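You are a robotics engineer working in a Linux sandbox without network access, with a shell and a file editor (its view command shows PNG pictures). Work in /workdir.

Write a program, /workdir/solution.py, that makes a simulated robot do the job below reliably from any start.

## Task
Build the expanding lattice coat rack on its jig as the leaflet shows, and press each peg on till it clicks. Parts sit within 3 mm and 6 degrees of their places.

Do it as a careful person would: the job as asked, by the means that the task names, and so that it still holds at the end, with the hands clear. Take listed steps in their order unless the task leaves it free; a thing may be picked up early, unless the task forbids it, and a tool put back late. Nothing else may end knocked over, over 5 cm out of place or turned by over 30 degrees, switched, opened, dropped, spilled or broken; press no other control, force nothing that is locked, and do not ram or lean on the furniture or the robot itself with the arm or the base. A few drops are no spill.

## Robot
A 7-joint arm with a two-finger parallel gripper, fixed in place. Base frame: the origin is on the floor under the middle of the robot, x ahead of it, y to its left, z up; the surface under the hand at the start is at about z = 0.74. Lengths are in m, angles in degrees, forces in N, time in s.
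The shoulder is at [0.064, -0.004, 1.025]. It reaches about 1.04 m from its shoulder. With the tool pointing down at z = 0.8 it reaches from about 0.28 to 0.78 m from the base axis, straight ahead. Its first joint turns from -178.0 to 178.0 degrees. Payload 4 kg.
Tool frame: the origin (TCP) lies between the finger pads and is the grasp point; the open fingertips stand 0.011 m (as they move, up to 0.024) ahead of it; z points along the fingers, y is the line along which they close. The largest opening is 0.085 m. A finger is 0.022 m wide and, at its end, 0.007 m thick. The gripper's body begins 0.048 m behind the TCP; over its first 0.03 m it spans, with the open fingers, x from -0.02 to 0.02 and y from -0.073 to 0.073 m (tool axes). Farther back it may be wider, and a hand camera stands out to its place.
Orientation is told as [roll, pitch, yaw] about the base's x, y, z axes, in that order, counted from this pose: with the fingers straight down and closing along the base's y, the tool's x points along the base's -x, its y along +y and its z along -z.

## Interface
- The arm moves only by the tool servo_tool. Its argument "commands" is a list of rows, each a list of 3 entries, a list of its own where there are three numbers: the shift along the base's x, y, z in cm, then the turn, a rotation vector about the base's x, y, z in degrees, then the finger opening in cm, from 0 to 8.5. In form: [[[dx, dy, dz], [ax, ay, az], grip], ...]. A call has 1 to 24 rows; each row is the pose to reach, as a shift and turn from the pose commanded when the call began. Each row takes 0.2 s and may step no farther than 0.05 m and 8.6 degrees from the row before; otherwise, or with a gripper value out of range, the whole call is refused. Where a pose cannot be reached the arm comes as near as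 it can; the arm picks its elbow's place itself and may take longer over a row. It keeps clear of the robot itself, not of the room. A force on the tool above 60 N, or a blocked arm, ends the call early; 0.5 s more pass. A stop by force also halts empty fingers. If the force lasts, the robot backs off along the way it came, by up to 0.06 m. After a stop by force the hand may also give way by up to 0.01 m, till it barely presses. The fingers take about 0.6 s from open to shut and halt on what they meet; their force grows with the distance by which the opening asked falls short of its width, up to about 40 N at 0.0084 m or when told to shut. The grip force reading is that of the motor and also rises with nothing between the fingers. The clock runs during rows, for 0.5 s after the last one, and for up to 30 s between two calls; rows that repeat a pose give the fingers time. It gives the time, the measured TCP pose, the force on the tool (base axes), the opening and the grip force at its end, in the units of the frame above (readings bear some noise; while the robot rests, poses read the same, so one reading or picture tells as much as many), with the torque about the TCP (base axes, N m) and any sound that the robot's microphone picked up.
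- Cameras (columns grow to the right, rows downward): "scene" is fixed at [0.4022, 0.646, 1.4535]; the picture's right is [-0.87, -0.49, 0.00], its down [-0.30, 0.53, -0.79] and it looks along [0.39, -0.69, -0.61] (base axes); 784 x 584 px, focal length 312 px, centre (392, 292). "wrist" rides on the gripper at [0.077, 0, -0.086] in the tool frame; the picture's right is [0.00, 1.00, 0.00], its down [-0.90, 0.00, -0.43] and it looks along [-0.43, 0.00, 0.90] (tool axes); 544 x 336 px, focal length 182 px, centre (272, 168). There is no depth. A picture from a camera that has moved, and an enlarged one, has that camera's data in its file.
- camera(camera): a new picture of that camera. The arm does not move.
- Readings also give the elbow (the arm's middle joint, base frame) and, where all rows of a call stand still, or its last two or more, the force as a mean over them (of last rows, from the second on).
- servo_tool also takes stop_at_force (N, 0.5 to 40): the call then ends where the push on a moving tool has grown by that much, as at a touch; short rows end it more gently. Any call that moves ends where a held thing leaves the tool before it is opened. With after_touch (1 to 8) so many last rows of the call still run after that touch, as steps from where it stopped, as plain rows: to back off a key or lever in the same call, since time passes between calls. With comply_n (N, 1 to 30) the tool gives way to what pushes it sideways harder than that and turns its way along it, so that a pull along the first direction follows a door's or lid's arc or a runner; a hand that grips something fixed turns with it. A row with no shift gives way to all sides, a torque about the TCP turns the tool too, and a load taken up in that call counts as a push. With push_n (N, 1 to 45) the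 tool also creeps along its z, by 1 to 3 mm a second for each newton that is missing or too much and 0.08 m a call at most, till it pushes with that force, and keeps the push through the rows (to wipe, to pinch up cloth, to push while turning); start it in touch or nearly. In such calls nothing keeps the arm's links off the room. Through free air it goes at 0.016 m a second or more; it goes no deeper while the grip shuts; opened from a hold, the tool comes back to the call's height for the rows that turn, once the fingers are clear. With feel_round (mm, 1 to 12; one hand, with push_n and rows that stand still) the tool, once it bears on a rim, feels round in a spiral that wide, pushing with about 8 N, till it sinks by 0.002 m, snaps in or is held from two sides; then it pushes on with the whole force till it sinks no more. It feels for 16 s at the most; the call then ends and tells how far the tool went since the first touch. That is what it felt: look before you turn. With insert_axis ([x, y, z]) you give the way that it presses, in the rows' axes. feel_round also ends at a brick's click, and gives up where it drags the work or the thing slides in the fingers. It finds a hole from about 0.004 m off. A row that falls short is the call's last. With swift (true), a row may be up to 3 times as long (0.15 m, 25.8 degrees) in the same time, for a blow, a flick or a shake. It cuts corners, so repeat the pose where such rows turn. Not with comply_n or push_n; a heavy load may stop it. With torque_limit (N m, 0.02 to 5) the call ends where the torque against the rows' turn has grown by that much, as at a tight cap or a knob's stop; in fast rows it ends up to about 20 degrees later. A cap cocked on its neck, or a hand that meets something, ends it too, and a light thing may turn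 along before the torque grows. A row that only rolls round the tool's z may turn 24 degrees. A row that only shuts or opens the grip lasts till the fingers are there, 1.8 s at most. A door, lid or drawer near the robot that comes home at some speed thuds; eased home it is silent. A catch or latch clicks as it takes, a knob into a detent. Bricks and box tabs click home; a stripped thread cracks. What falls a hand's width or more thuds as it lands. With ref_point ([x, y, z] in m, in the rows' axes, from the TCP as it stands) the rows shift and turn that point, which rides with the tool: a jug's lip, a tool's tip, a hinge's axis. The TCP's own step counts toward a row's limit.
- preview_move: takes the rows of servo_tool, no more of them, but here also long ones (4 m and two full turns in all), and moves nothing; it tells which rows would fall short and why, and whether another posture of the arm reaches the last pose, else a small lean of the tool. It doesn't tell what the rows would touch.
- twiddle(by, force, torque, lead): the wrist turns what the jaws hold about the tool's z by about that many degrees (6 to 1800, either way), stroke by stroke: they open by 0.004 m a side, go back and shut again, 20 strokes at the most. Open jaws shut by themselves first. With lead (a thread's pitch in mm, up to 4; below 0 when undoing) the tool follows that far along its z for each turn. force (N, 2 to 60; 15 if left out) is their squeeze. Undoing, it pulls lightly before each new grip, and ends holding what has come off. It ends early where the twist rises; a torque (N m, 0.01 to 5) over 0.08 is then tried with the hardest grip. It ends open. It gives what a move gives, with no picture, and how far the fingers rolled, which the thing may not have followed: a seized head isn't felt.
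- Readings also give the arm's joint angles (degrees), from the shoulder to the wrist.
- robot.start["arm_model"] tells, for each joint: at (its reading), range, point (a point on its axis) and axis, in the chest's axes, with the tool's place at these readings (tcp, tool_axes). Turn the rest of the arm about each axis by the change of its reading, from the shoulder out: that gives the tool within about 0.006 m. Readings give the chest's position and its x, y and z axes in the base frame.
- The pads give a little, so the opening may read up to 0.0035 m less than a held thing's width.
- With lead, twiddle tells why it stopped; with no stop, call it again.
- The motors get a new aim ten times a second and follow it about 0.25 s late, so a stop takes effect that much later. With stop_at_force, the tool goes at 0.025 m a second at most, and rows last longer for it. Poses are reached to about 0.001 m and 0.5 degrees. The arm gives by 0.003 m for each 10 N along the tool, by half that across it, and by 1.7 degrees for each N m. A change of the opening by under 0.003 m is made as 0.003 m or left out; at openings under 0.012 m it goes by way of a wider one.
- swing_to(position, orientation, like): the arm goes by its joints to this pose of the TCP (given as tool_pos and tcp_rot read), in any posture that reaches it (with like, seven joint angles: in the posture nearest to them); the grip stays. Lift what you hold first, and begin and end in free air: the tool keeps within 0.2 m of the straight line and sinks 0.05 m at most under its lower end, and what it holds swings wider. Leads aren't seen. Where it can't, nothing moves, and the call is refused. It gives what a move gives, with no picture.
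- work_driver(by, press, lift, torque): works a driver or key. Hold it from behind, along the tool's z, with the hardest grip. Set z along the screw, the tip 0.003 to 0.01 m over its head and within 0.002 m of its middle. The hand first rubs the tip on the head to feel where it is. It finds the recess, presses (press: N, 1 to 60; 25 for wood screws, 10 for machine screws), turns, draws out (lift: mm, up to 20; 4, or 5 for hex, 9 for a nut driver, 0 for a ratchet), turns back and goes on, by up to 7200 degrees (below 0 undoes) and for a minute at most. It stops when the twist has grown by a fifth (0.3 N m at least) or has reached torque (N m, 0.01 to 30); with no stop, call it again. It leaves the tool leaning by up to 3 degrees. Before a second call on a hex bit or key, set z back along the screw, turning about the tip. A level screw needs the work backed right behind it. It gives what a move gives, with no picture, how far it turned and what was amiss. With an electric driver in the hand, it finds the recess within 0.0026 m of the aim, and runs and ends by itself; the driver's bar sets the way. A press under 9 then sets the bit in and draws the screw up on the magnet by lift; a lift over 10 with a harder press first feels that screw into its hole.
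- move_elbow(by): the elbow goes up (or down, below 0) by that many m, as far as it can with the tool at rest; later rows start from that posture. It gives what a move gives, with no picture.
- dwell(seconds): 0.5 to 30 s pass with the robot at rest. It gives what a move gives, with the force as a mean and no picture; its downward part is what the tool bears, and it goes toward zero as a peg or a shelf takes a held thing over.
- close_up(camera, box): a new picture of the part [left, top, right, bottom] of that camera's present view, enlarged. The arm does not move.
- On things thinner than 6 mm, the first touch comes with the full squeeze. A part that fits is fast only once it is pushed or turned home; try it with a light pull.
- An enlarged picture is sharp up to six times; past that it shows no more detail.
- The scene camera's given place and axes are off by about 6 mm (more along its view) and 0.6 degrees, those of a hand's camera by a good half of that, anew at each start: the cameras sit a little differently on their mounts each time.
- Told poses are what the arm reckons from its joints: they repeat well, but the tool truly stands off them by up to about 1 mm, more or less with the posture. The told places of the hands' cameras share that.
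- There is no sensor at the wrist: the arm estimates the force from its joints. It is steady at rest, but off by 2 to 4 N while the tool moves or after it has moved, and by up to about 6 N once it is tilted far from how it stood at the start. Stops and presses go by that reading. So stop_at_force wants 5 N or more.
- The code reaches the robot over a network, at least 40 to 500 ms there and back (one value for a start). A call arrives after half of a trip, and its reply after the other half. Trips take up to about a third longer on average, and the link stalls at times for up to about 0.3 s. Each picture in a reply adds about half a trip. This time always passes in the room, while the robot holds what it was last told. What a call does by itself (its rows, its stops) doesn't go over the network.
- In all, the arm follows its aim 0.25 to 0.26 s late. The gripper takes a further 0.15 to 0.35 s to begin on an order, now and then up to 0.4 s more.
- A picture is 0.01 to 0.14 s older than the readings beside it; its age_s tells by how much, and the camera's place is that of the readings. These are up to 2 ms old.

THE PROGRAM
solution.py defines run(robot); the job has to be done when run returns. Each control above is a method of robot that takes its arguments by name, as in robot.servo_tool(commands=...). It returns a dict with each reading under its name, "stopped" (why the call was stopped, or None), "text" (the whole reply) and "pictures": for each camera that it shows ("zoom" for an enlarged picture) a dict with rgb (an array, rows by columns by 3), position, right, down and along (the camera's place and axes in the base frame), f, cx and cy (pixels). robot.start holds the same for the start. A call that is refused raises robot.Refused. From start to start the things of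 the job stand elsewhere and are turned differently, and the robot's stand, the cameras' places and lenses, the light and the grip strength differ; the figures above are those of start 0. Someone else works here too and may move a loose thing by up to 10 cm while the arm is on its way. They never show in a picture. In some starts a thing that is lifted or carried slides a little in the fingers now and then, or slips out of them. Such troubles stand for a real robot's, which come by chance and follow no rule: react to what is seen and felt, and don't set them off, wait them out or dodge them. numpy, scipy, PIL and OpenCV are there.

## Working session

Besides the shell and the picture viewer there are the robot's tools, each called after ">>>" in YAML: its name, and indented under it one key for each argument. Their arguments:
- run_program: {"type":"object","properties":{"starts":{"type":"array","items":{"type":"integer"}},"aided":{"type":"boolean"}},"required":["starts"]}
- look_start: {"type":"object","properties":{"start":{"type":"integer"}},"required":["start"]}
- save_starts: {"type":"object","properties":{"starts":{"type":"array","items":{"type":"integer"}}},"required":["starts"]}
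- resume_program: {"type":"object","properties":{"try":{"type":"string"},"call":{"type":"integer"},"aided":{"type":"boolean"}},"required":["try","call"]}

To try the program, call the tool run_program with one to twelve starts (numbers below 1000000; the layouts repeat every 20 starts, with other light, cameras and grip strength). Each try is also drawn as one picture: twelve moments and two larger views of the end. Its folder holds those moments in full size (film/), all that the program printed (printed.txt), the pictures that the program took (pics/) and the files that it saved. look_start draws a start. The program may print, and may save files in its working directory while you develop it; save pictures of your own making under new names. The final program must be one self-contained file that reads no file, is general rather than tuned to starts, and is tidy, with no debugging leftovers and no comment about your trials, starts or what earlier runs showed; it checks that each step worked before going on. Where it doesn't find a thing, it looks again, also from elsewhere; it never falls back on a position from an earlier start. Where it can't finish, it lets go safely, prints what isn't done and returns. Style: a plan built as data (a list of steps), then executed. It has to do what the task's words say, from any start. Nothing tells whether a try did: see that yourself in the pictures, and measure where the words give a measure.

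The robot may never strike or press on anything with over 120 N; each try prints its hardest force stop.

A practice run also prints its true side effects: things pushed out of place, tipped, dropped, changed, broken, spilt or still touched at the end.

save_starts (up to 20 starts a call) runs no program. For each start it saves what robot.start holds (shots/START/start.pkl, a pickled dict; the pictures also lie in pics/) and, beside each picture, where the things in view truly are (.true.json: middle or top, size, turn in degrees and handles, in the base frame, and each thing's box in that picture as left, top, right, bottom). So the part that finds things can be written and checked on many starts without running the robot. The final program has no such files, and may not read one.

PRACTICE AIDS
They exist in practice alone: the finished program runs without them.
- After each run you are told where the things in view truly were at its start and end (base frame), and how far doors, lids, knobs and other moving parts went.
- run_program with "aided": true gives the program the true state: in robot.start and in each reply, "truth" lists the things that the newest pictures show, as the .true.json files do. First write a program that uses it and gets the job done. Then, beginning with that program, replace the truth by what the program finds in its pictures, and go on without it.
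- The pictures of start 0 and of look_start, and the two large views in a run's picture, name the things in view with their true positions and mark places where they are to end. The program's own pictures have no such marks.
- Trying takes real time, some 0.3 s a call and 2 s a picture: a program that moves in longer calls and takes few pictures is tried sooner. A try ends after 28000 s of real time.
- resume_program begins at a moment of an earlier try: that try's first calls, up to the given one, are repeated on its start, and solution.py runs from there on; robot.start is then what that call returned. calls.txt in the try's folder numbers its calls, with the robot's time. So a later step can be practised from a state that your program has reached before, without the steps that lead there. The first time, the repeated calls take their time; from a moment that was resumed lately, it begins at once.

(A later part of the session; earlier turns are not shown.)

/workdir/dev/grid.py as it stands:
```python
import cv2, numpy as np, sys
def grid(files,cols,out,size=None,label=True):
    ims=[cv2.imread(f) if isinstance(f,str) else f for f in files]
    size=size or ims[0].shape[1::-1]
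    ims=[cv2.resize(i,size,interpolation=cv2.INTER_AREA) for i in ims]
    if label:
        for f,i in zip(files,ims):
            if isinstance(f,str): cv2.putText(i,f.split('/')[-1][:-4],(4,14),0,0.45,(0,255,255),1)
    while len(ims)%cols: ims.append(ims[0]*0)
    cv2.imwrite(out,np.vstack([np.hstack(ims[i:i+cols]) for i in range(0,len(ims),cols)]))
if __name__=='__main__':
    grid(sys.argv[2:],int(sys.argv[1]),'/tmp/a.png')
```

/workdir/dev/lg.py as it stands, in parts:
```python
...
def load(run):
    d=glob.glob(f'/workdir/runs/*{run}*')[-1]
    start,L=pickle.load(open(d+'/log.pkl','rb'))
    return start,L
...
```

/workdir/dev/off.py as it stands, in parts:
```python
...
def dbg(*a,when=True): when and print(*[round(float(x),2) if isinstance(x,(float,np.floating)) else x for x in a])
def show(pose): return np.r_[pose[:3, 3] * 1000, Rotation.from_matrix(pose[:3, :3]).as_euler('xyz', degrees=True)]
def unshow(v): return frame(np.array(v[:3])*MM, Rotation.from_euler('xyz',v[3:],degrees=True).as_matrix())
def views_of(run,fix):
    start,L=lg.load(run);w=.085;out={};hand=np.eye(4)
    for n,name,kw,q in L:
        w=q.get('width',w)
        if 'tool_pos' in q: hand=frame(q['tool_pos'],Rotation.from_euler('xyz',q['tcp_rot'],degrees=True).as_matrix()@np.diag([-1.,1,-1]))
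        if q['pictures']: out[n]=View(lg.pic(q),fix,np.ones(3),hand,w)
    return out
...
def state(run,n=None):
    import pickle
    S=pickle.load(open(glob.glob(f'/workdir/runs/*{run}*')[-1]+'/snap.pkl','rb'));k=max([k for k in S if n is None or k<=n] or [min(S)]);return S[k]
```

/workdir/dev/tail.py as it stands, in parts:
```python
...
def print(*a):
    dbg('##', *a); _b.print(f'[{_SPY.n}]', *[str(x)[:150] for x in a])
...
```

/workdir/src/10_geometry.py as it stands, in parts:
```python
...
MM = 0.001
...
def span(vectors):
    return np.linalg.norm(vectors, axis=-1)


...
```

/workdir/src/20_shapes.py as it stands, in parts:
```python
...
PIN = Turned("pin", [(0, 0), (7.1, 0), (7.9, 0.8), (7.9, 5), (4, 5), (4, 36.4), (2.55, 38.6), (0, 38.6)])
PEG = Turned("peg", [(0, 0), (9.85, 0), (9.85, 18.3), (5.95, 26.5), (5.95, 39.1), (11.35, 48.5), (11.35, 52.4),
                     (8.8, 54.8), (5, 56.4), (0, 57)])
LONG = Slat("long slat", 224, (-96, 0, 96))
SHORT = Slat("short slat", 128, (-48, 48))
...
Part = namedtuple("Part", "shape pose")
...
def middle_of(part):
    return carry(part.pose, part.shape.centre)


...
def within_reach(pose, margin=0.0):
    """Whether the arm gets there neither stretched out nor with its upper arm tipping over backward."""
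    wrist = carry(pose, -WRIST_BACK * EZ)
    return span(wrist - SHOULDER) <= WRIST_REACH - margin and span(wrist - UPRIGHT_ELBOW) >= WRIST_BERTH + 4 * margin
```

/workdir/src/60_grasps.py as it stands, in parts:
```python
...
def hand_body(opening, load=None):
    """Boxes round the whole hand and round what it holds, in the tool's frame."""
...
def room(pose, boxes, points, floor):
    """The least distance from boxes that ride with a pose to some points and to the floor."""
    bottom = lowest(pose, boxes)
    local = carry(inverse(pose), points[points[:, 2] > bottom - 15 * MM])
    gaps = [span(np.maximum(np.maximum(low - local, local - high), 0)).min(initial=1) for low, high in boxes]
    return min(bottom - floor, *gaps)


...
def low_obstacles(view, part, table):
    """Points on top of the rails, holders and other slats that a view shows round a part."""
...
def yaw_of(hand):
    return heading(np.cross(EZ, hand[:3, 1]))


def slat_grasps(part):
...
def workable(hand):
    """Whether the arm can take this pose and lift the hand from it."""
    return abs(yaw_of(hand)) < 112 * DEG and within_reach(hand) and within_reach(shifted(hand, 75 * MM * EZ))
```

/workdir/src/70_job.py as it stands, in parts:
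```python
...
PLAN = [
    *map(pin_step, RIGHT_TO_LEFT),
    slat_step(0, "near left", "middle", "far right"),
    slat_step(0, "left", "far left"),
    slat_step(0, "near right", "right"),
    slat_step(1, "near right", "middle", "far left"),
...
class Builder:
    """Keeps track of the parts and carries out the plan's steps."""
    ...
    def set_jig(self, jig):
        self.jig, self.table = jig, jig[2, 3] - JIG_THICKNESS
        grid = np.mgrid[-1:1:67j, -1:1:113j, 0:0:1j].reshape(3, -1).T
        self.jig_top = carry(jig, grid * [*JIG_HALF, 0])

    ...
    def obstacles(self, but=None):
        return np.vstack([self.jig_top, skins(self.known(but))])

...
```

View /tmp/a.png

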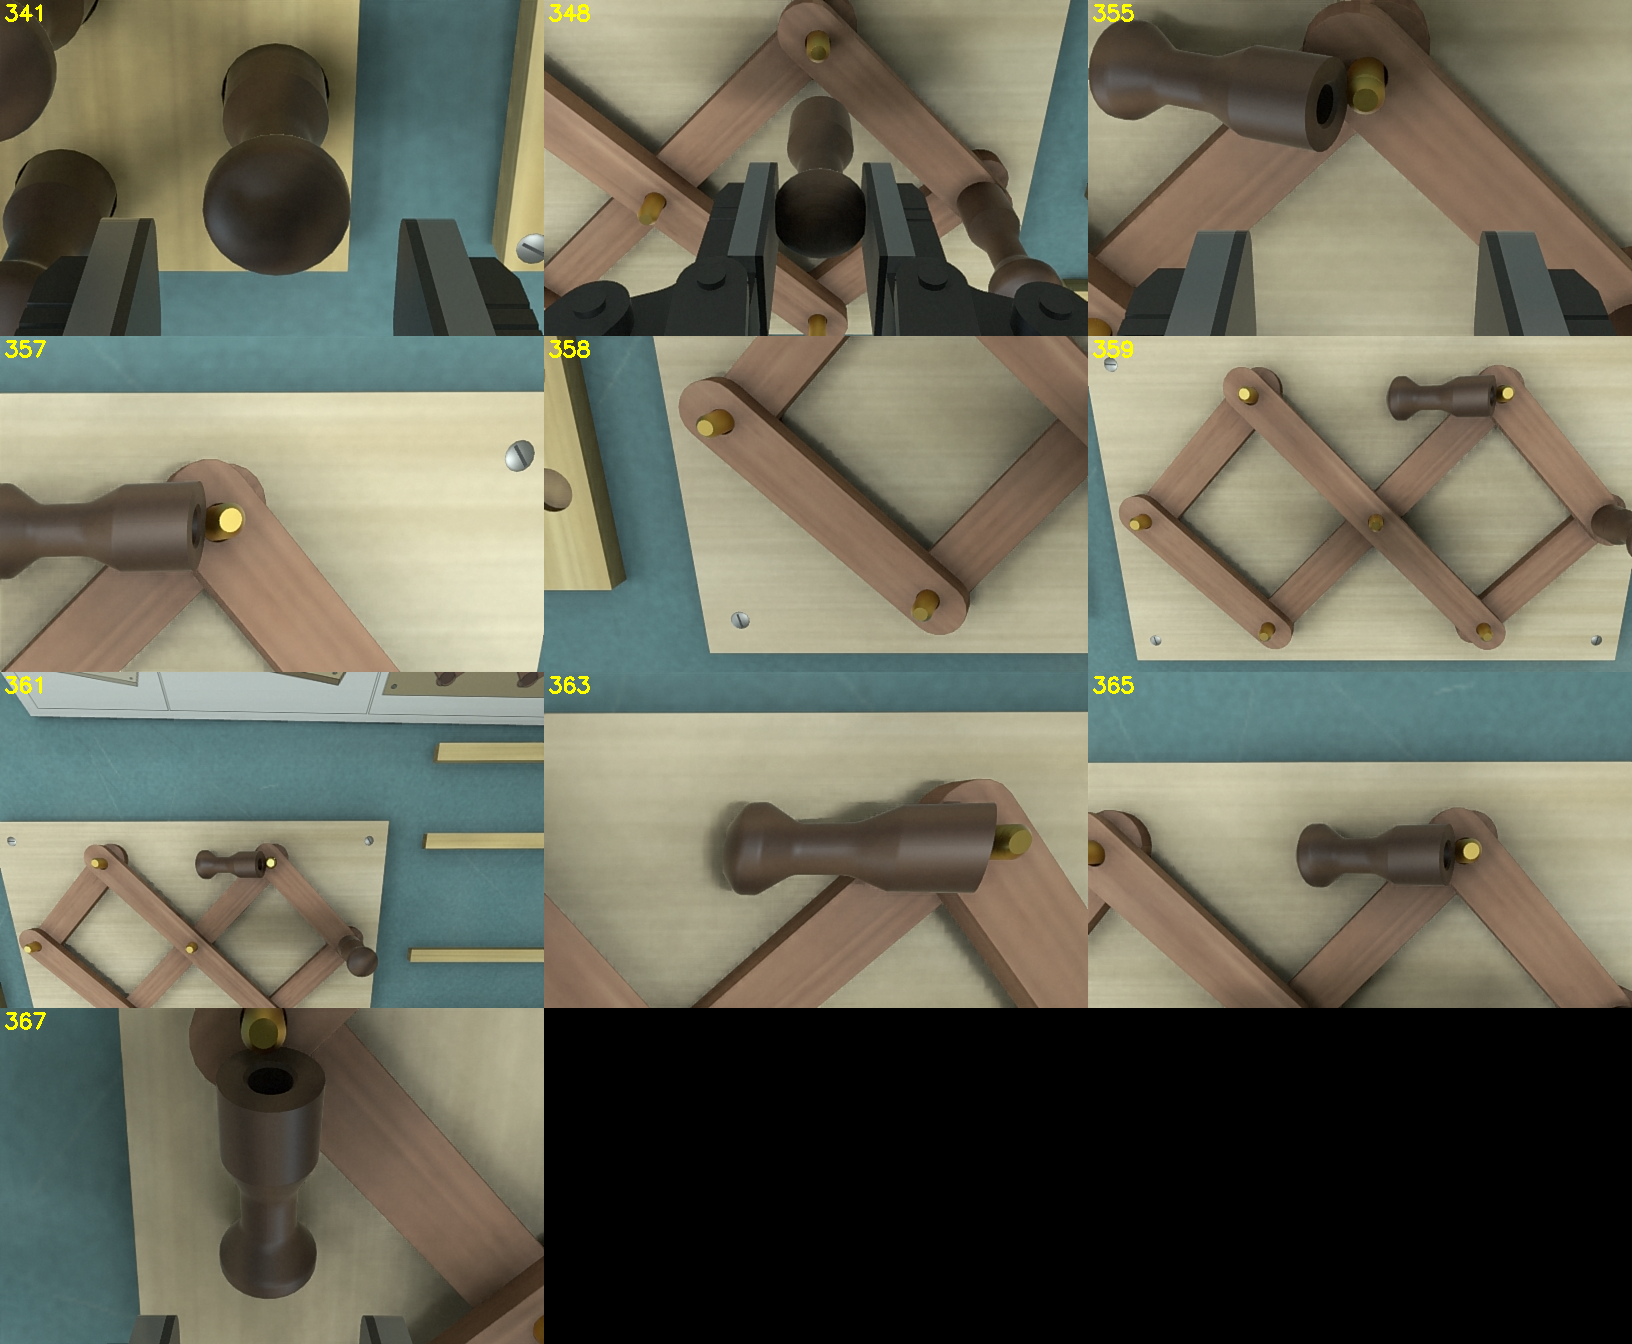

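```bash
cd /workdir && awk -F'[][ ]' '$2>=300' runs/012_start3/dbg.txt | grep -v spotted | cut -c1-170 | head -50; for r in 013_start3 015_start0 015_start9; do echo == $r; grep -A14 "fit the peg" runs/$r/dbg.txt | grep -E "down|twisted|in place fit the peg|press 0.0" | cut -c1-110; done
```

```text
[301 481s]   in hand [ 0.2  0.4  0.2  0.1 -0.5  0. ] 0.89 21.8
[303 485s]   down False [ 0.4 -0.4 -0.3 -0.  -0.3 -0. ] [1.1, 1.3, 2.8]
[306 488s]   in place [ 0.1 -0.5 -0.3 -0.7  0.2 -0.1] 0.93 0.9
[306 488s] peg at right
[310 494s]   located peg [665.2 304.4 748.8   0.5  -0.   -0. ] 0.88 0.92
[310 494s]   grasp [665.2 304.  810.5 180.    0.    0. ] held [   0.    -0.4   61.6 -179.5    0.     0. ] 33.0
[312 496s]   still [-0.7 -0.4 -0.  -0.3  0.1 -0. ] 0.87
[315 501s]   gripped 22.9 [ 0.2 -0.1 -0.6 -0.1  0.   0.2]
[319 508s]   in hand [ 0.  -0.8  0.4 -1.9 -1.   0. ] 0.89 22.9
[319 508s]   mate [ 0.5 -0.3] 0.82
[321 513s]   down False [ 2.7 -0.5  6.4 -0.1 -0.5 -0.3] [-2.3, 1.4, 11.6]
[322 515s] !! heard: snap
[322 515s]   press 20 [ 3.6 -0.6  1.6] [-3.0, 1.3, 19.4] 
joint angles: [-13.6, 52.7, 5.0, 62.1, -5.3, 66.1, 18.3]
joints allow a turn about the tool's z of: [220.0, -180.0]
chest position: [-0.0004, 0.0001, 1.0247]
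chest axes: [[1.0, 0.0, 0.0004], [0.0, 1.0, -0.0001], [-0.0004, 0.0001, 1.0]]
heard: snap
[323 518s]   press 35 [  4.1  -1.3 -27.4] [-2.8, 0.3, 20.6] idth: 0.0226
joint angles: [-13.6, 54.7, 4.8, 63.5, -5.5, 62.5, 18.5]
joints allow a turn about the tool's z of: [220.0, -180.0]
chest position: [-0.0004, 0.0001, 1.0247]
chest axes: [[1.0, 0.0, 0.0004], [0.0, 1.0, -0.0001], [-0.0004, 0.0001, 1.0]]
[324 520s]   press 45 [  4.7  -1.5 -38.7] [-11.9, 2.4, 45.2] width: 0.02
joint angles: [-13.8, 55.7, 4.6, 63.7, -5.5, 61.3, 18.7]
joints allow a turn about the tool's z of: [220.0, -190.0]
chest position: [-0.0013, 0.0001, 1.0248]
chest axes: [[1.0, 0.0, 0.0012], [0.0, 1.0, -0.0003], [-0.0012, 0.0003, 1.0]]
[325 522s]   press 45 [  5.   -1.5 -38.7] [-11.4, 2.3, 45.1] width: 0.02
joint angles: [-13.8, 55.7, 4.6, 63.7, -5.5, 61.2, 18.7]
joints allow a turn about the tool's z of: [220.0, -190.0]
chest position: [-0.0013, 0.0001, 1.0248]
chest axes: [[1.0, 0.0, 0.0012], [0.0, 1.0, -0.0003], [-0.0012, 0.0003, 1.0]]
[325 522s] ## peg at right: the peg doesn't click.
[329 530s]   in hand [ 1.4 -0.3  0.5  0.1 -0.3 -0. ] 0.64 20.0
[329 530s]   put down [ 449.6  -24.4  801.9 -178.8    1.3  -90.2] [450.1 -24.3 740.6   0.    0.  -90. ]
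[333 537s] peg at right
[337 543s]   located peg [445.9 -17.3 768.6   3.2  -1.1  -0. ] 0.62 0.69
[337 543s]   grasp [445.  -20.  830.2 180.    0.    0. ] held [   1.    -2.7   61.6 -176.8    1.1    0. ] 33.0
[339 546s]   still [-0.1  0.3 -0.1  0.4  0.   0. ] 0.42
[339 546s] ## peg at right: the peg has moved.
[339 546s] peg at right
[343 550s]   located peg [448.2 -14.3 769.    6.5  -3.8  -0.2] 0.84 0.87
[343 550s]   grasp [445.  -19.8 830.2 180.    0.   30. ] held [   5.5   -3.2   61.2 -176.3    6.6    0. ] 33.0
[345 553s]   still [ 0.  -0.6 -0.  -0.2 -0.2  0. ] 0.78
[348 558s]   gripped 22.9 [-0.5  0.1 -0.   0.1  0.3  0.1]
[351 562s]   in hand [-6.  -0.1  0.1 -0.6  6.  -0.6] 0.92 22.9
[353 565s]   in hand [ 0.1 -0.2  0.1 -0.  -0.1  0. ] 0.87 22.9
[353 565s]   mate [ 0.5 -0. ] 0.37
[355 569s]   down False [ 1.  -0.3  2.2 -0.1  0.  -0. ] [-0.8, 0.8, 5.6]
== 013_start3
[321 513s]   down [ 1.4 -0.1  4.6 -0.4  0.   0.2] [-2.2  0.3  7.8]
[323 517s]   twisted [-0.1  0.7  2.1  0.1  0.   0. ] [-1.2  0.3  3.6]
[326 520s]   in place fit the peg at right [ 0.2  0.   2.  -0.2 -0.6  0. ] 0.84 2.24 0.96
[328 524s]   press 0.0 [0.4 0.2 6.1] [-0.7  0.3  3.6] 0
[349 555s]   down [ 0.7 -0.   2.3  0.1 -0.1  0.1] [-1.8 -0.7  6.1]
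[352 559s]   in place fit the peg at far right [ 0.7  0.2  2.5  0.2 -1.1 -0. ] 0.79 2.88 0.99
[354 562s]   press 0.0 [ 0.5 -0.1  6.3] [-0.4 -0.2  4.1] 0
[375 592s]   down [ 4.8 -0.5  8.4 -0.3 -0.6  0.1] [-0.4  0.6 13.6]
[377 596s]   twisted [ 1.3 -0.5  2.6 -0.2 -0.3  0. ] [-0.5  1.3  6.1]
[380 600s]   in place fit the peg at near right [-0.5  0.   2.3  0.3  4.3  0. ] 0.87 4.92 0.9
[380 600s]   in place fit the peg at near right [-0.5 -0.   7.2  0.3  4.3  0. ] 0.83 8.86 0.9
[382 602s]   in place fit the peg at near right [-1.6 -0.3  0.2  1.1  3.8  0. ] 0.83 2.87 0.94
[387 608s]   press 0.0 [ 0.5 -0.2  7.2] [-1.3  1.   8.3] 0
[406 636s]   down [ 0.7  0.2  4.4  0.1 -0.3  0. ] [-0.8  0.4  8.7]
[408 640s]   twisted [ 0.2  0.5  2.2  0.1 -0.2 -0.1] [-1.1 -0.4  3.2]
[411 643s]   in place fit the peg at middle [-0.2 -0.   1.5 -0.4 -0.3  0. ] 0.84 1.77 0.94
[413 647s]   press 0.0 [0.4 0.2 6.3] [-0.3 -0.3  3.7] 0
[433 675s]   down [ 0.8 -0.1  2.3  0.3 -0.4  0. ] [-1.5  0.2  6.2]
[436 679s]   in place fit the peg at far left [-0.4 -0.2  1.5 -0.4 -0.9  0. ] 0.84 2.2 0.98
[438 682s]   press 0.0 [0.3 0.2 6.6] [-1.2  0.4  4. ] 0
[458 711s]   down [ 0.7 -0.2  3.8  0.4  0.1 -0.4] [-1.9  1.5  7.7]
[461 715s]   in place fit the peg at near left [0.  0.4 6.6 0.4 0.9 0. ] 0.88 6.91 0.95
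[461 715s]   in place fit the peg at near left [-1.7  0.4  0.1 -0.6  1.1 -0. ] 0.38 1.83 0.97
[463 717s]   in place fit the peg at near left [ 1.6 -0.4  2.5 -2.4 -3.   0.1] 0.64 4.21 0.94
[470 724s]   press 0.0 [0.7 0.3 8.8] [-1.4  1.4  8.1] 0
[492 756s]   put down [ 449.7  -21.2  805.  -178.6  -14.3  -89.8] [450.1 -24.3 740.6   0.    0.  -90. ]
[498 767s]   in place fit the peg at left [ 1.2 -1.4 -3.  -3.7 -0.8  0. ] 0.14 4.6 0.15
[498 767s]   in place fit the peg at left [ 3.2  0.5 -0.6 -2.4 -6.2  0.1] 0.14 4.84 0.11
[520 795s]   down [ 0.7 -0.   2.7  0.  -0.2  0.1] [-1.4 -0.6  8.3]
[523 799s]   in place fit the peg at left [ 0.5  0.   2.2 -0.3 -1.2  0. ] 0.84 2.63 0.91
[525 802s]   press 0.0 [ 0.1 -0.4  6.5] [-0.3  0.7  4.4] 0
== 015_start0
[288 404s]   down [ 1.1 -0.3  3.3 -0.  -0.1  0. ] [0.3 1.5 2.7]
[290 407s]   twisted [ 0.7 -0.3  2.6 -0.1 -0.1 -0.3] [0.3 1.9 1.7]
[293 410s]   in place fit the peg at right [ 0.5 -0.8  4.9  0.4  1.7  0. ] 0.95 5.88 0.67
[295 412s]   press 0.0 [1.2 0.3 9.6] [1.4 0.3 4.9] 0
[316 439s]   down [ 0.5  0.3  1.9  0.1 -0.3  0. ] [0.9 0.7 3.4]
[319 442s]   in place fit the peg at far right [ 0.2  0.3  1.4 -0.  -0.6  0. ] 0.94 1.63 0.89
[321 445s]   press 0.0 [ 0.7 -0.2  7.3] [ 2.1 -0.2  1.3] 0
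[341 470s]   down [ 0.2 -0.4  2.5  0.   0.  -0.1] [1.  2.7 4.2]
[343 473s]   twisted [-0.5  0.   0.1 -0.1 -0.3 -0.1] [1.4 2.3 0.1]
[346 476s]   in place fit the peg at near right [-0.1 -0.3 -0.1 -0.5 -0.2  0. ] 0.98 0.43 0.58
[348 480s]   press 0.0 [-0.3  0.1  6.2] [ 0.5  0.8 -1.2] 0
[367 504s]   down [ 0.8  0.2  2.1 -0.3 -0.5 -0.1] [1.4 1.4 2.2]
[369 508s]   twisted [ 0.7 -0.4  0.7 -0.4 -0.1 -0.5] [ 3.  -0.9 -2.5]
[372 511s]   in place fit the peg at middle [ 0.6 -0.5 -1.2 -0.9 -0.2  0. ] 0.93 1.61 0.5
[374 514s]   press 0.0 [0.4 0.1 7.2] [ 2.2  2.3 -0.3] 0
[394 538s]   down [ 0.8  0.7  3.   0.1 -0.3 -0. ] [0.7 0.  3.9]
[396 541s]   twisted [-0.4  0.8  0.6  0.1 -0.2 -0.2] [1.6 2.4 1.7]
[399 544s]   in place fit the peg at far left [-0.3  0.2  0.   0.4 -0.2 -0. ] 0.95 0.47 0.82
[401 547s]   press 0.0 [-0.5  0.2  6.9] [ 1.6  0.3 -1.6] 0
[422 571s]   down [ 0.5 -0.4  1.7 -0.  -0.  -0.4] [0.4 2.7 1.5]
[425 574s]   in place fit the peg at near left [ 0.6 -0.7  1.4 -0.2 -1.1  0. ] 0.91 1.87 0.7
[427 577s]   press 0.0 [-0.1 -0.5  7.4] [2.1 0.2 1.4] 0
[446 599s]   down [ 1.1  0.4  2.2 -0.  -0.5 -0. ] [-1.1  1.   4.1]
[448 602s]   twisted [-0.4 -0.3 -0.5 -0.2 -0.1  0.1] [ 2.2  2.2 -0.5]
[451 605s]   in place fit the peg at left [ 0.3 -0.5 -0.6 -0.7  0.1 -0. ] 0.95 0.96 0.84
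[453 609s]   press 0.0 [-0.2  0.2  6. ] [ 1.9  2.9 -1.8] 0
== 015_start9
[322 540s]   down [ 1.   0.   2.1  0.  -0.1  0. ] [-2.5  0.6  5.9]
[324 543s]   twisted [ 0.6  0.1 -0.5  0.2 -0.1  0. ] [-1.4  1.7  1. ]
[327 547s]   in place fit the peg at right [ 0.8  0.1 -0.5  0.1 -0.4 -0. ] 0.9 0.95 0.98
[329 550s]   press 0.0 [-0.2  0.8  6. ] [-1.6  0.4 -1.3] 0
[350 581s]   down [ 1.  -0.8  3.3 -0.3  0.1  0. ] [-1.1  0.1  4.8]
[352 584s]   twisted [-0.1 -0.4  2.3  0.1  0.1  0. ] [-0.3  1.5  0.6]
[355 588s]   in place fit the peg at far right [-0.6 -0.4 -2.3 -0.7 -1.   0. ] 0.15 3.1 0.41
[355 588s]   in place fit the peg at far right [-1.1 -0.4  0.6 -2.7  1.1 -0. ] 0.2 2.64 0.34
[355 588s]   in place fit the peg at far right [ 2.  -1.2  2.1 -1.3  0.4 -0. ] 0.13 3.41 0.6
[357 590s]   in place fit the peg at far right [-1.5 -1.8  0.2 -3.6  2.7 -0.1] 0.11 2.73 0.39
[357 590s]   in place fit the peg at far right [ 0.5  0.3  0.2  0.6  2.9 -0. ] 0.09 3.51 0.39
[357 590s]   in place fit the peg at far right [ 0.5 -1.9  0.5 -2.2  0.5 -0. ] 0.13 2.18 0.49
[377 621s]   put down [ 449.3   -7.7  767.2 -180.    25.   -90.3] [449.1 -52.5 754.6 -90.  -90.    0. ]
[395 652s]   put down [449.5 -36.7 799.7 179.1  36.7 -90.5] [449.1 -24.  740.5   0.    0.  -90. ]
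[414 681s]   down [ 1.  -0.3  3.3 -0.1 -0.1 -0.4] [-2.6 -0.1  4.6]
[416 685s]   twisted [-0.  -0.2  2.5 -0.3  0.2 -0.2] [-2.   1.4  1.2]
[419 688s]   in place fit the peg at far right [ 0.4  1.7  0.2  2.4 -2.3 -0.1] 0.1 2.28 0.44
[419 688s]   in place fit the peg at far right [-0.9 -0.1  1.1 -0.3  0.9 -0. ] 0.08 1.63 0.36
[419 688s]   in place fit the peg at far right [-0.4  1.9  1.2  2.4  2.8  0.1] 0.09 3.15 0.66
[421 691s]   in place fit the peg at far right [ 3.8  6.4  0.9  6.1 -4.9 -0.3] 0.2 7.89 0.61
[421 691s]   in place fit the peg at far right [ 1.7 -2.3  0.6 -1.2  0.2 -0. ] 0.09 3.01 0.41
[421 691s]   in place fit the peg at far right [-0.   2.  -0.2  2.8  0.9  0. ] 0.07 2.19 0.68
[431 705s]   in place fit the peg at far right [ 3.6 -2.3  0.5 -4.1 -7.8  0.3] 0.08 5.13 0.57
[431 705s]   in place fit the peg at far right [ 2.8 -1.5  0.5 -0.4 -1.4  0. ] 0.12 3.31 0.41
[431 705s]   in place fit the peg at far right [ 1.   3.1 -0.4  3.7 -1.  -0. ] 0.1 3.57 0.67
[448 729s]   down [ 1.4 -0.9  3.4 -0.4 -0.3  0. ] [-2.8  0.6  4.3]
[450 733s]   twisted [ 0.2 -0.4  2.5 -0.3  0.1 -0.4] [-0.2  0.5  3.3]
[453 736s]   in place fit the peg at far right [ 0.4 -0.1  4.4 -1.4  0.5 -0. ] 0.92 5.06 1.0
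[455 740s]   press 0.0 [ 0.1 -0.4  9.5] [-1.9  0.4  3.4] 0
[476 771s]   down [ 0.4 -0.1  2.7 -0.1 -0.1  0. ] [-2.5  0.3  4.9]
[478 774s]   twisted [ 0.2  0.1  1.8  0.  -0.1 -0.5] [-1.   0.2  3.3]
[481 778s]   in place fit the peg at near right [ 0.  -0.1  4.8 -0.7  0.3 -0. ] 0.93 5.07 0.95
[483 782s]   press 0.0 [ 0.6 -0.2  9. ] [-1.4 -0.4  1.9] 0
[504 812s]   down [ 0.7 -0.5  1.6 -0.3 -0.2 -0.1] [-1.7  1.5  2. ]
[507 815s]   in place fit the peg at middle [ 0.2 -0.4  1.4  0.1  0.1  0. ] 0.88 1.57 0.99
[509 819s]   press 0.0 [0.5 0.2 7.8] [0.4 1.2 1.8] 0
[529 846s]   down [ 1.1  0.1  2.2  0.2 -0.1  0. ] [-0.9  0.1  0.4]
[531 851s]   twisted [ 1.  -0.   0.5  0.  -0.2  0.2] [-1.1 -1.1 -2.3]
[534 855s]   in place fit the peg at far left [ 0.7 -0.2 -1.  -0.2 -0.4  0. ] 0.95 1.3 0.98
[536 858s]   press 0.0 [-0.2  0.6  5.6] [-2.1  1.1  0.8] 0
[556 885s]   down [ 1.4  0.   2.4  0.1 -0.3 -0.4] [-2.2  0.7  4.1]
[558 889s]   twisted [-0.5  0.2 -0.2 -0.1 -0.2 -0. ] [-1.4  0.2  0.2]
[561 892s]   in place fit the peg at near left [-0.6 -0.4 -0.4 -0.3 -0.2  0. ] 0.93 0.9 0.96
[563 896s]   press 0.0 [0.2 0.3 6.7] [0.  0.5 0.1] 0
[574 910s]   in place fit the peg at left [ 0.9 -2.7 -2.3 -5.7  1.1 -0. ] 0.09 5.29 0.18
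[574 910s]   in place fit the peg at left [ 0.5  0.7  2.4  0.8 -0.8 -0. ] 0.11 2.84 0.06
[574 910s]   in place fit the peg at left [-0.1 -0.7 -0.3 -0.8  2.9 -0. ] 0.08 3.05 0.21
[580 918s]   in place fit the peg at left [ 0.8 -2.9 -2.4 -6.5 -0.7  0.1] 0.13 5.38 0.09
[580 918s]   in place fit the peg at left [ 1.9 -0.1  3.7  1.  -1.2 -0. ] 0.12 4.54 0.02
[580 918s]   in place fit the peg at left [-0.5 -1.1 -0.1 -1.1  3.3 -0. ] 0.09 3.01 0.11
[586 927s]   in place fit the peg at left [ 1.3 -3.3 -0.8 -4.  -0.9  0. ] 0.12 3.96 0.26
[586 927s]   in place fit the peg at left [ 0.2 -0.6  4.2 -0.   1.6  0. ] 0.15 4.88 0.1
[586 927s]   in place fit the peg at left [ 2.8 -0.6 -0.8  0.3 -2.7 -0. ] 0.07 3.23 0.33
[592 936s]   in place fit the peg at left [ 0.7 -2.5 -3.1 -6.1  0.4 -0.1] 0.11 5.9 0.05
[592 936s]   in place fit the peg at left [-0.3 -0.6  3.5  0.4  2.4  0. ] 0.14 4.65 0.01
[592 936s]   in place fit the peg at left [ 0.8 -0.4  0.9  0.2  2.2  0. ] 0.09 3.33 0.07
[598 946s]   in place fit the peg at left [ 0.8 -3.4 -1.5 -6.5  0.5 -0. ] 0.1 4.6 0.18
[598 946s]   in place fit the peg at left [ 0.1 -1.2  5.6  1.1  1.7  0. ] 0.08 6.83 0.08
[598 946s]   in place fit the peg at left [ 1.1 -1.   2.4 -0.1  2.9  0. ] 0.1 5.05 0.2
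[604 954s]   in place fit the peg at left [ 1.9 -5.5 -2.6 -8.8 -1.3  0.1] 0.08 7.51 0.3
[604 954s]   in place fit the peg at left [ 0.3 -0.3  2.8  0.   1.1  0. ] 0.13 3.34 0.11
[604 954s]   in place fit the peg at left [ 0.7 -0.3 -0.4 -0.4  2.6 -0. ] 0.1 3.4 0.32
[610 962s]   in place fit the peg at left [ 3.3 -6.4 -3.4 -9.7 -2.3  0.1] 0.12 9.33 0.32
[610 962s]   in place fit the peg at left [ 0.3 -0.6  3.2  0.3  1.6  0. ] 0.12 4.09 0.1
[610 962s]   in place fit the peg at left [ 1.9 -0.5  1.  -1.4 -1.6  0. ] 0.08 2.58 0.27
[616 970s]   in place fit the peg at left [ 0.3 -2.7 -2.3 -5.8  1.1 -0.1] 0.12 5.23 0.1
[616 970s]   in place fit the peg at left [ 0.1 -0.2  3.5  0.6  0.9  0. ] 0.12 3.97 0.02
[616 970s]   in place fit the peg at left [ 0.7 -0.1  1.2 -0.3  3.8  0. ] 0.1 4.93 0.08
[622 979s]   in place fit the peg at left [ 1.6 -2.5 -2.5 -5.9 -2.6  0.1] 0.1 5.7 0.22
[622 979s]   in place fit the peg at left [ 0.8 -0.7  4.8  0.9  0.8  0. ] 0.09 5.58 0.09
[622 979s]   in place fit the peg at left [ 0.3 -0.4 -0.6 -0.8  2.8 -0. ] 0.1 3.38 0.26
[628 987s]   in place fit the peg at left [-0.1 -1.8 -3.5 -5.7  0.8 -0. ] 0.07 6.39 0.24
[628 987s]   in place fit the peg at left [ 0.3 -1.   5.5  1.1  1.9  0. ] 0.11 6.82 0.11
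[628 987s]   in place fit the peg at left [ 1.2 -1.2  3.2 -0.5  3.4 -0. ] 0.1 6.04 0.3
[634 996s]   in place fit the peg at left [ 0.7 -3.5 -2.1 -5.5 -0.3  0. ] 0.08 4.84 0.26
[634 996s]   in place fit the peg at left [ 1.5 -0.6  4.7  1.  -0.9 -0. ] 0.11 5.33 0.12
[634 996s]   in place fit the peg at left [-0.3 -1.  -0.6 -1.1  3.2 -0. ] 0.09 3.29 0.31
[640 1004s]   in place fit the peg at left [ 1.4 -2.4 -2.  -3.9 -0.1  0. ] 0.12 3.94 0.25
[640 1004s]   in place fit the peg at left [-0.2 -0.9  4.9  1.2  3.2  0. ] 0.11 6.73 0.11
[640 1004s]   in place fit the peg at left [2.  0.7 1.  1.1 1.2 0. ] 0.09 3.56 0.2
```

```bash
cd /workdir && cat >> dev/off.py <<'E'

class FakeRobot:
    Refused=RuntimeError
    start=dict(pictures={'wrist':{}},tool_pos=[.5,0,1],tcp_rot=[0,0,180],width=.085,force=[0,0,0],**{'joint angles':[0]*7})
SH={s.name:s for s in (PIN,PEG,LONG,SHORT)}
def builder(run,n):
    d=state(run,n); b=Builder(FakeRobot); a=b.arm
    b.set_jig(d['jig']); b.loose=[Part(SH[k],p) for k,p in d['loose']]; b.done={PLAN[k] for k in d['fitted']}; b.leaflet=d['leaflet']
    a.fix,a.gains,a.aim,a.opening=d['fix'],d['gains'],d['aim'],d['opening']
    V=views_of(run,a.fix)
    for v in V.values(): v.rgb=np.float32(v.rgb*a.gains)
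    return b,V
def located(run,n):
    import re
    l=[l for l in open(glob.glob(f'/workdir/runs/*{run}*')[-1]+'/dbg.txt') if l.startswith(f'[{n} ') and 'located' in l][-1]
    m=re.search(r'located (.*) \[(.*)\]',l); return Part(SH[m[1]],unshow([float(x) for x in m[2].split()]))
E
cat > /tmp/g.py <<'E'
exec(open('/workdir/dev/off.py').read())
run='015_start2'
b,V=builder(run,248)
part=located(run,252); b.loose=[p for p in b.loose if span(middle_of(p)-middle_of(part))>.02]+[part]
low=low_obstacles(V[252],part,b.table)
W=sorted(slat_grasps(part),key=lambda p:p[0])
print(len(W),sum(workable(g.pose) for c,g in W),sum(within_reach(g.pose) for c,g in W))
pts=np.vstack([low,b.obstacles(but=part)])
for c,g in W:
    if within_reach(g.pose) and abs(yaw_of(g.pose))<2: print(round(c,1),show(g.pose),workable(g.pose),[round(1000*room(g.pose,hand_body(g.width+2*gap),pts,b.table),1) for gap in (.005,.0005)],round(1000*room(g.pose,hand_body(30*MM),b.leaflet,-np.inf)))
E
python /tmp/g.py | head -50; python dev/lg.py pics 015_start2 28 236 238 250 252 259
```

```text
306 0 0
```

View /tmp/a.png

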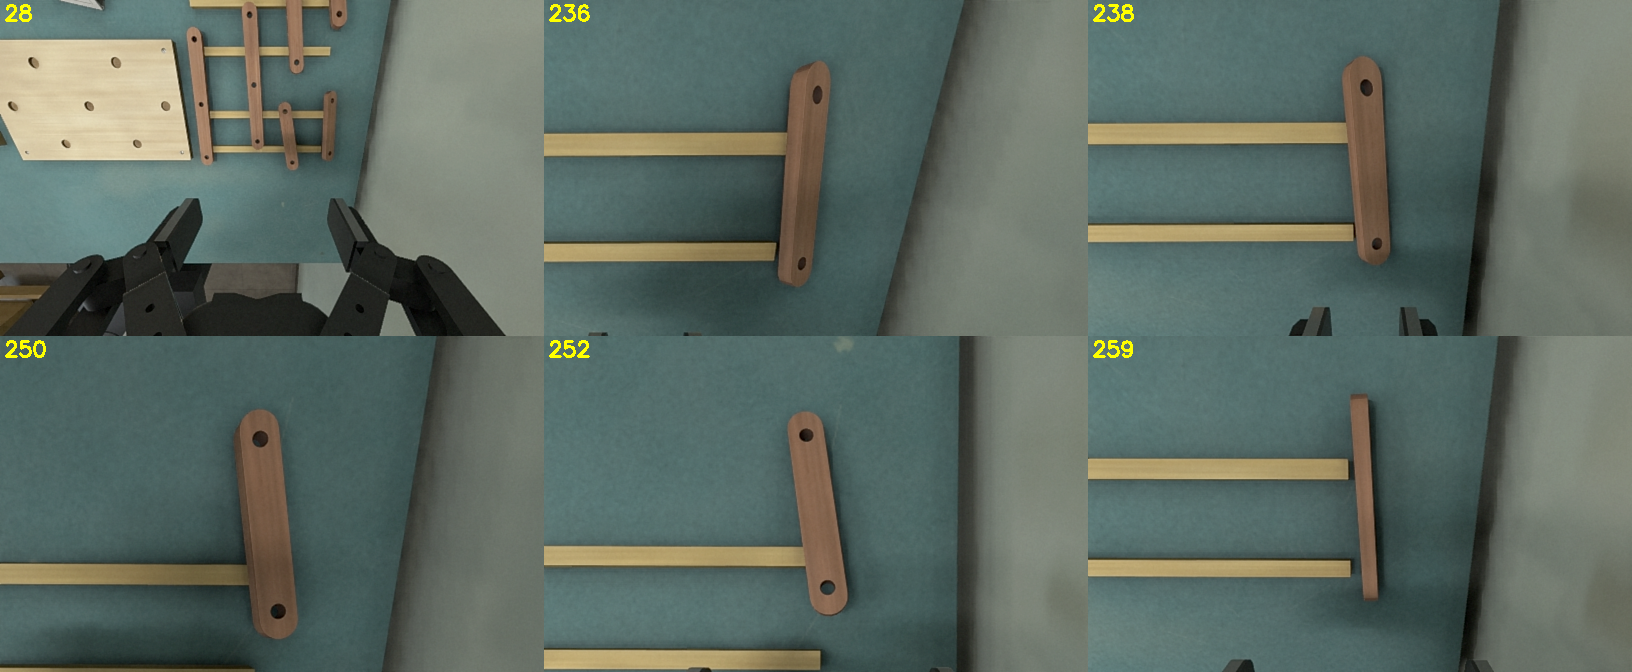

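```bash
cd /workdir && ls shots/0/pics; python - <<'E'
import json
d=json.load(open('/workdir/shots/2/pics/000_scene.true.json'))
d=d if isinstance(d,list) else d.get('things',d)
print([t for t in d if 'slat' in str(t)][:2])
E
```

```text
000_scene.json
000_scene.png
000_scene.true.json
000_wrist.json
000_wrist.png
000_wrist.true.json
[{'name': 'short slat', 'centre': [0.826, -0.443, 0.753], 'size': [0.128, 0.022, 0.01], 'yaw': 8.0, 'tilt': 7, 'foot_top_z': [0.74, 0.766], 'box': [237, 202, 277, 215]}, {'name': 'long slat', 'centre': [0.684, -0.319, 0.755], 'size': [0.224, 0.022, 0.01], 'yaw': 2.0, 'tilt': 0, 'foot_top_z': [0.75, 0.76], 'box': [255, 224, 331, 233]}]
```

```bash
cd /workdir && cat > /tmp/s.py <<'E'
exec(open('/workdir/dev/off.py').read())
import json
import matplotlib; matplotlib.use('Agg')
E
python - <<'E'
import json
for s in range(20):
    d=json.load(open(f'/workdir/shots/{s}/pics/000_scene.true.json'))
    d=d if isinstance(d,list) else d.get('things',d)
    print(s,' | '.join(f"{t['name'][0]} {t['centre'][0]*1000:.0f} {t['centre'][1]*1000:.0f} y{t['yaw']:.0f}"+(f" t{t.get('tilt')}" if t.get('tilt') else '')+(' low' if t['centre'][2]<.747 else '') for t in d if 'slat' in t['name']))
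E
```

```text
0 s 774 -416 y12 | l 686 -316 y3 | s 611 -469 y6 low | s 767 -362 y0 | l 718 -233 y2 | s 593 -391 y-1
1 s 744 -459 y-4 low | l 685 -306 y0 | s 536 -448 y-26 low | s 762 -416 y-1 | l 688 -241 y0 | s 597 -366 y4
2 s 826 -443 y8 t7 | l 684 -319 y2 | s 611 -456 y4 t32 | s 765 -385 y6 | l 653 -226 y-1 | s 594 -381 y10
3 s 783 -433 y-4 | l 624 -301 y-4 | s 614 -413 y6 | s 842 -330 y0 t6 | l 685 -230 y-2 | s 598 -357 y1
4 s 785 -451 y16 t19 | l 685 -306 y0 | s 549 -438 y0 t7 | s 747 -365 y-3 | l 685 -250 y0 | s 476 -283 y-34 low
5 s 727 -477 y-13 low | l 691 -315 y0 | s 581 -457 y0 low | s 776 -392 y-3 | l 680 -234 y6 | s 470 -305 y-6 low
6 s 757 -424 y13 | l 685 -306 y0 | s 593 -457 y-4 t31 | s 751 -357 y-2 | l 627 -229 y-9 | s 527 -387 y17 t6
7 s 820 -442 y-2 t7 | l 751 -306 y8 | s 617 -454 y1 t36 | s 836 -378 y5 t6 | l 615 -216 y-1 t32 | s 545 -309 y-33 t8
8 s 763 -427 y-2 | l 625 -304 y-7 | s 589 -423 y-20 | s 851 -304 y7 t5 | l 685 -250 y0 | s 603 -362 y0
9 s 747 -451 y-13 t21 | l 687 -292 y-2 | s 522 -438 y-20 t34 | s 825 -380 y6 t7 | l 685 -250 y0 | s 591 -342 y8
10 s 786 -433 y24 | l 685 -306 y0 | s 631 -464 y20 low | s 825 -367 y-4 t7 | l 651 -244 y4 | s 584 -360 y6
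11 s 764 -461 y22 t8 | l 686 -311 y-4 | s 536 -431 y11 t6 | s 771 -371 y9 | l 685 -250 y0 | s 608 -362 y-2
12 s 695 -472 y5 low | l 690 -318 y2 | s 543 -409 y-9 t7 | s 770 -375 y1 | l 742 -225 y15 t5 | s 603 -362 y0
13 s 780 -425 y15 | l 685 -306 y0 | s 531 -453 y-12 low | s 774 -351 y5 | l 624 -242 y9 | s 616 -385 y5
14 s 679 -470 y-5 low | l 652 -293 y2 | s 665 -422 y-1 | s 764 -345 y-4 | l 684 -243 y-2 | s 604 -346 y-2
15 s 747 -414 y2 | l 685 -306 y0 | s 588 -465 y6 low | s 758 -360 y2 | l 652 -233 y9 | s 603 -358 y-13
16 s 788 -455 y4 t32 | l 686 -309 y-2 | s 539 -431 y10 t7 | s 901 -273 y5 low | l 685 -250 y0 | s 623 -371 y-3
17 s 833 -439 y-2 t6 | l 688 -296 y3 | s 599 -412 y2 | s 782 -399 y0 | l 680 -246 y0 | s 611 -354 y-13
18 s 896 -295 y8 low | l 686 -305 y3 | s 473 -295 y22 low | s 782 -366 y13 | l 680 -244 y1 | s 546 -379 y-2 t7
19 s 774 -428 y28 | l 719 -304 y3 | s 588 -454 y0 t34 | s 765 -349 y-1 | l 624 -228 y-7 | s 520 -343 y10 t5
```

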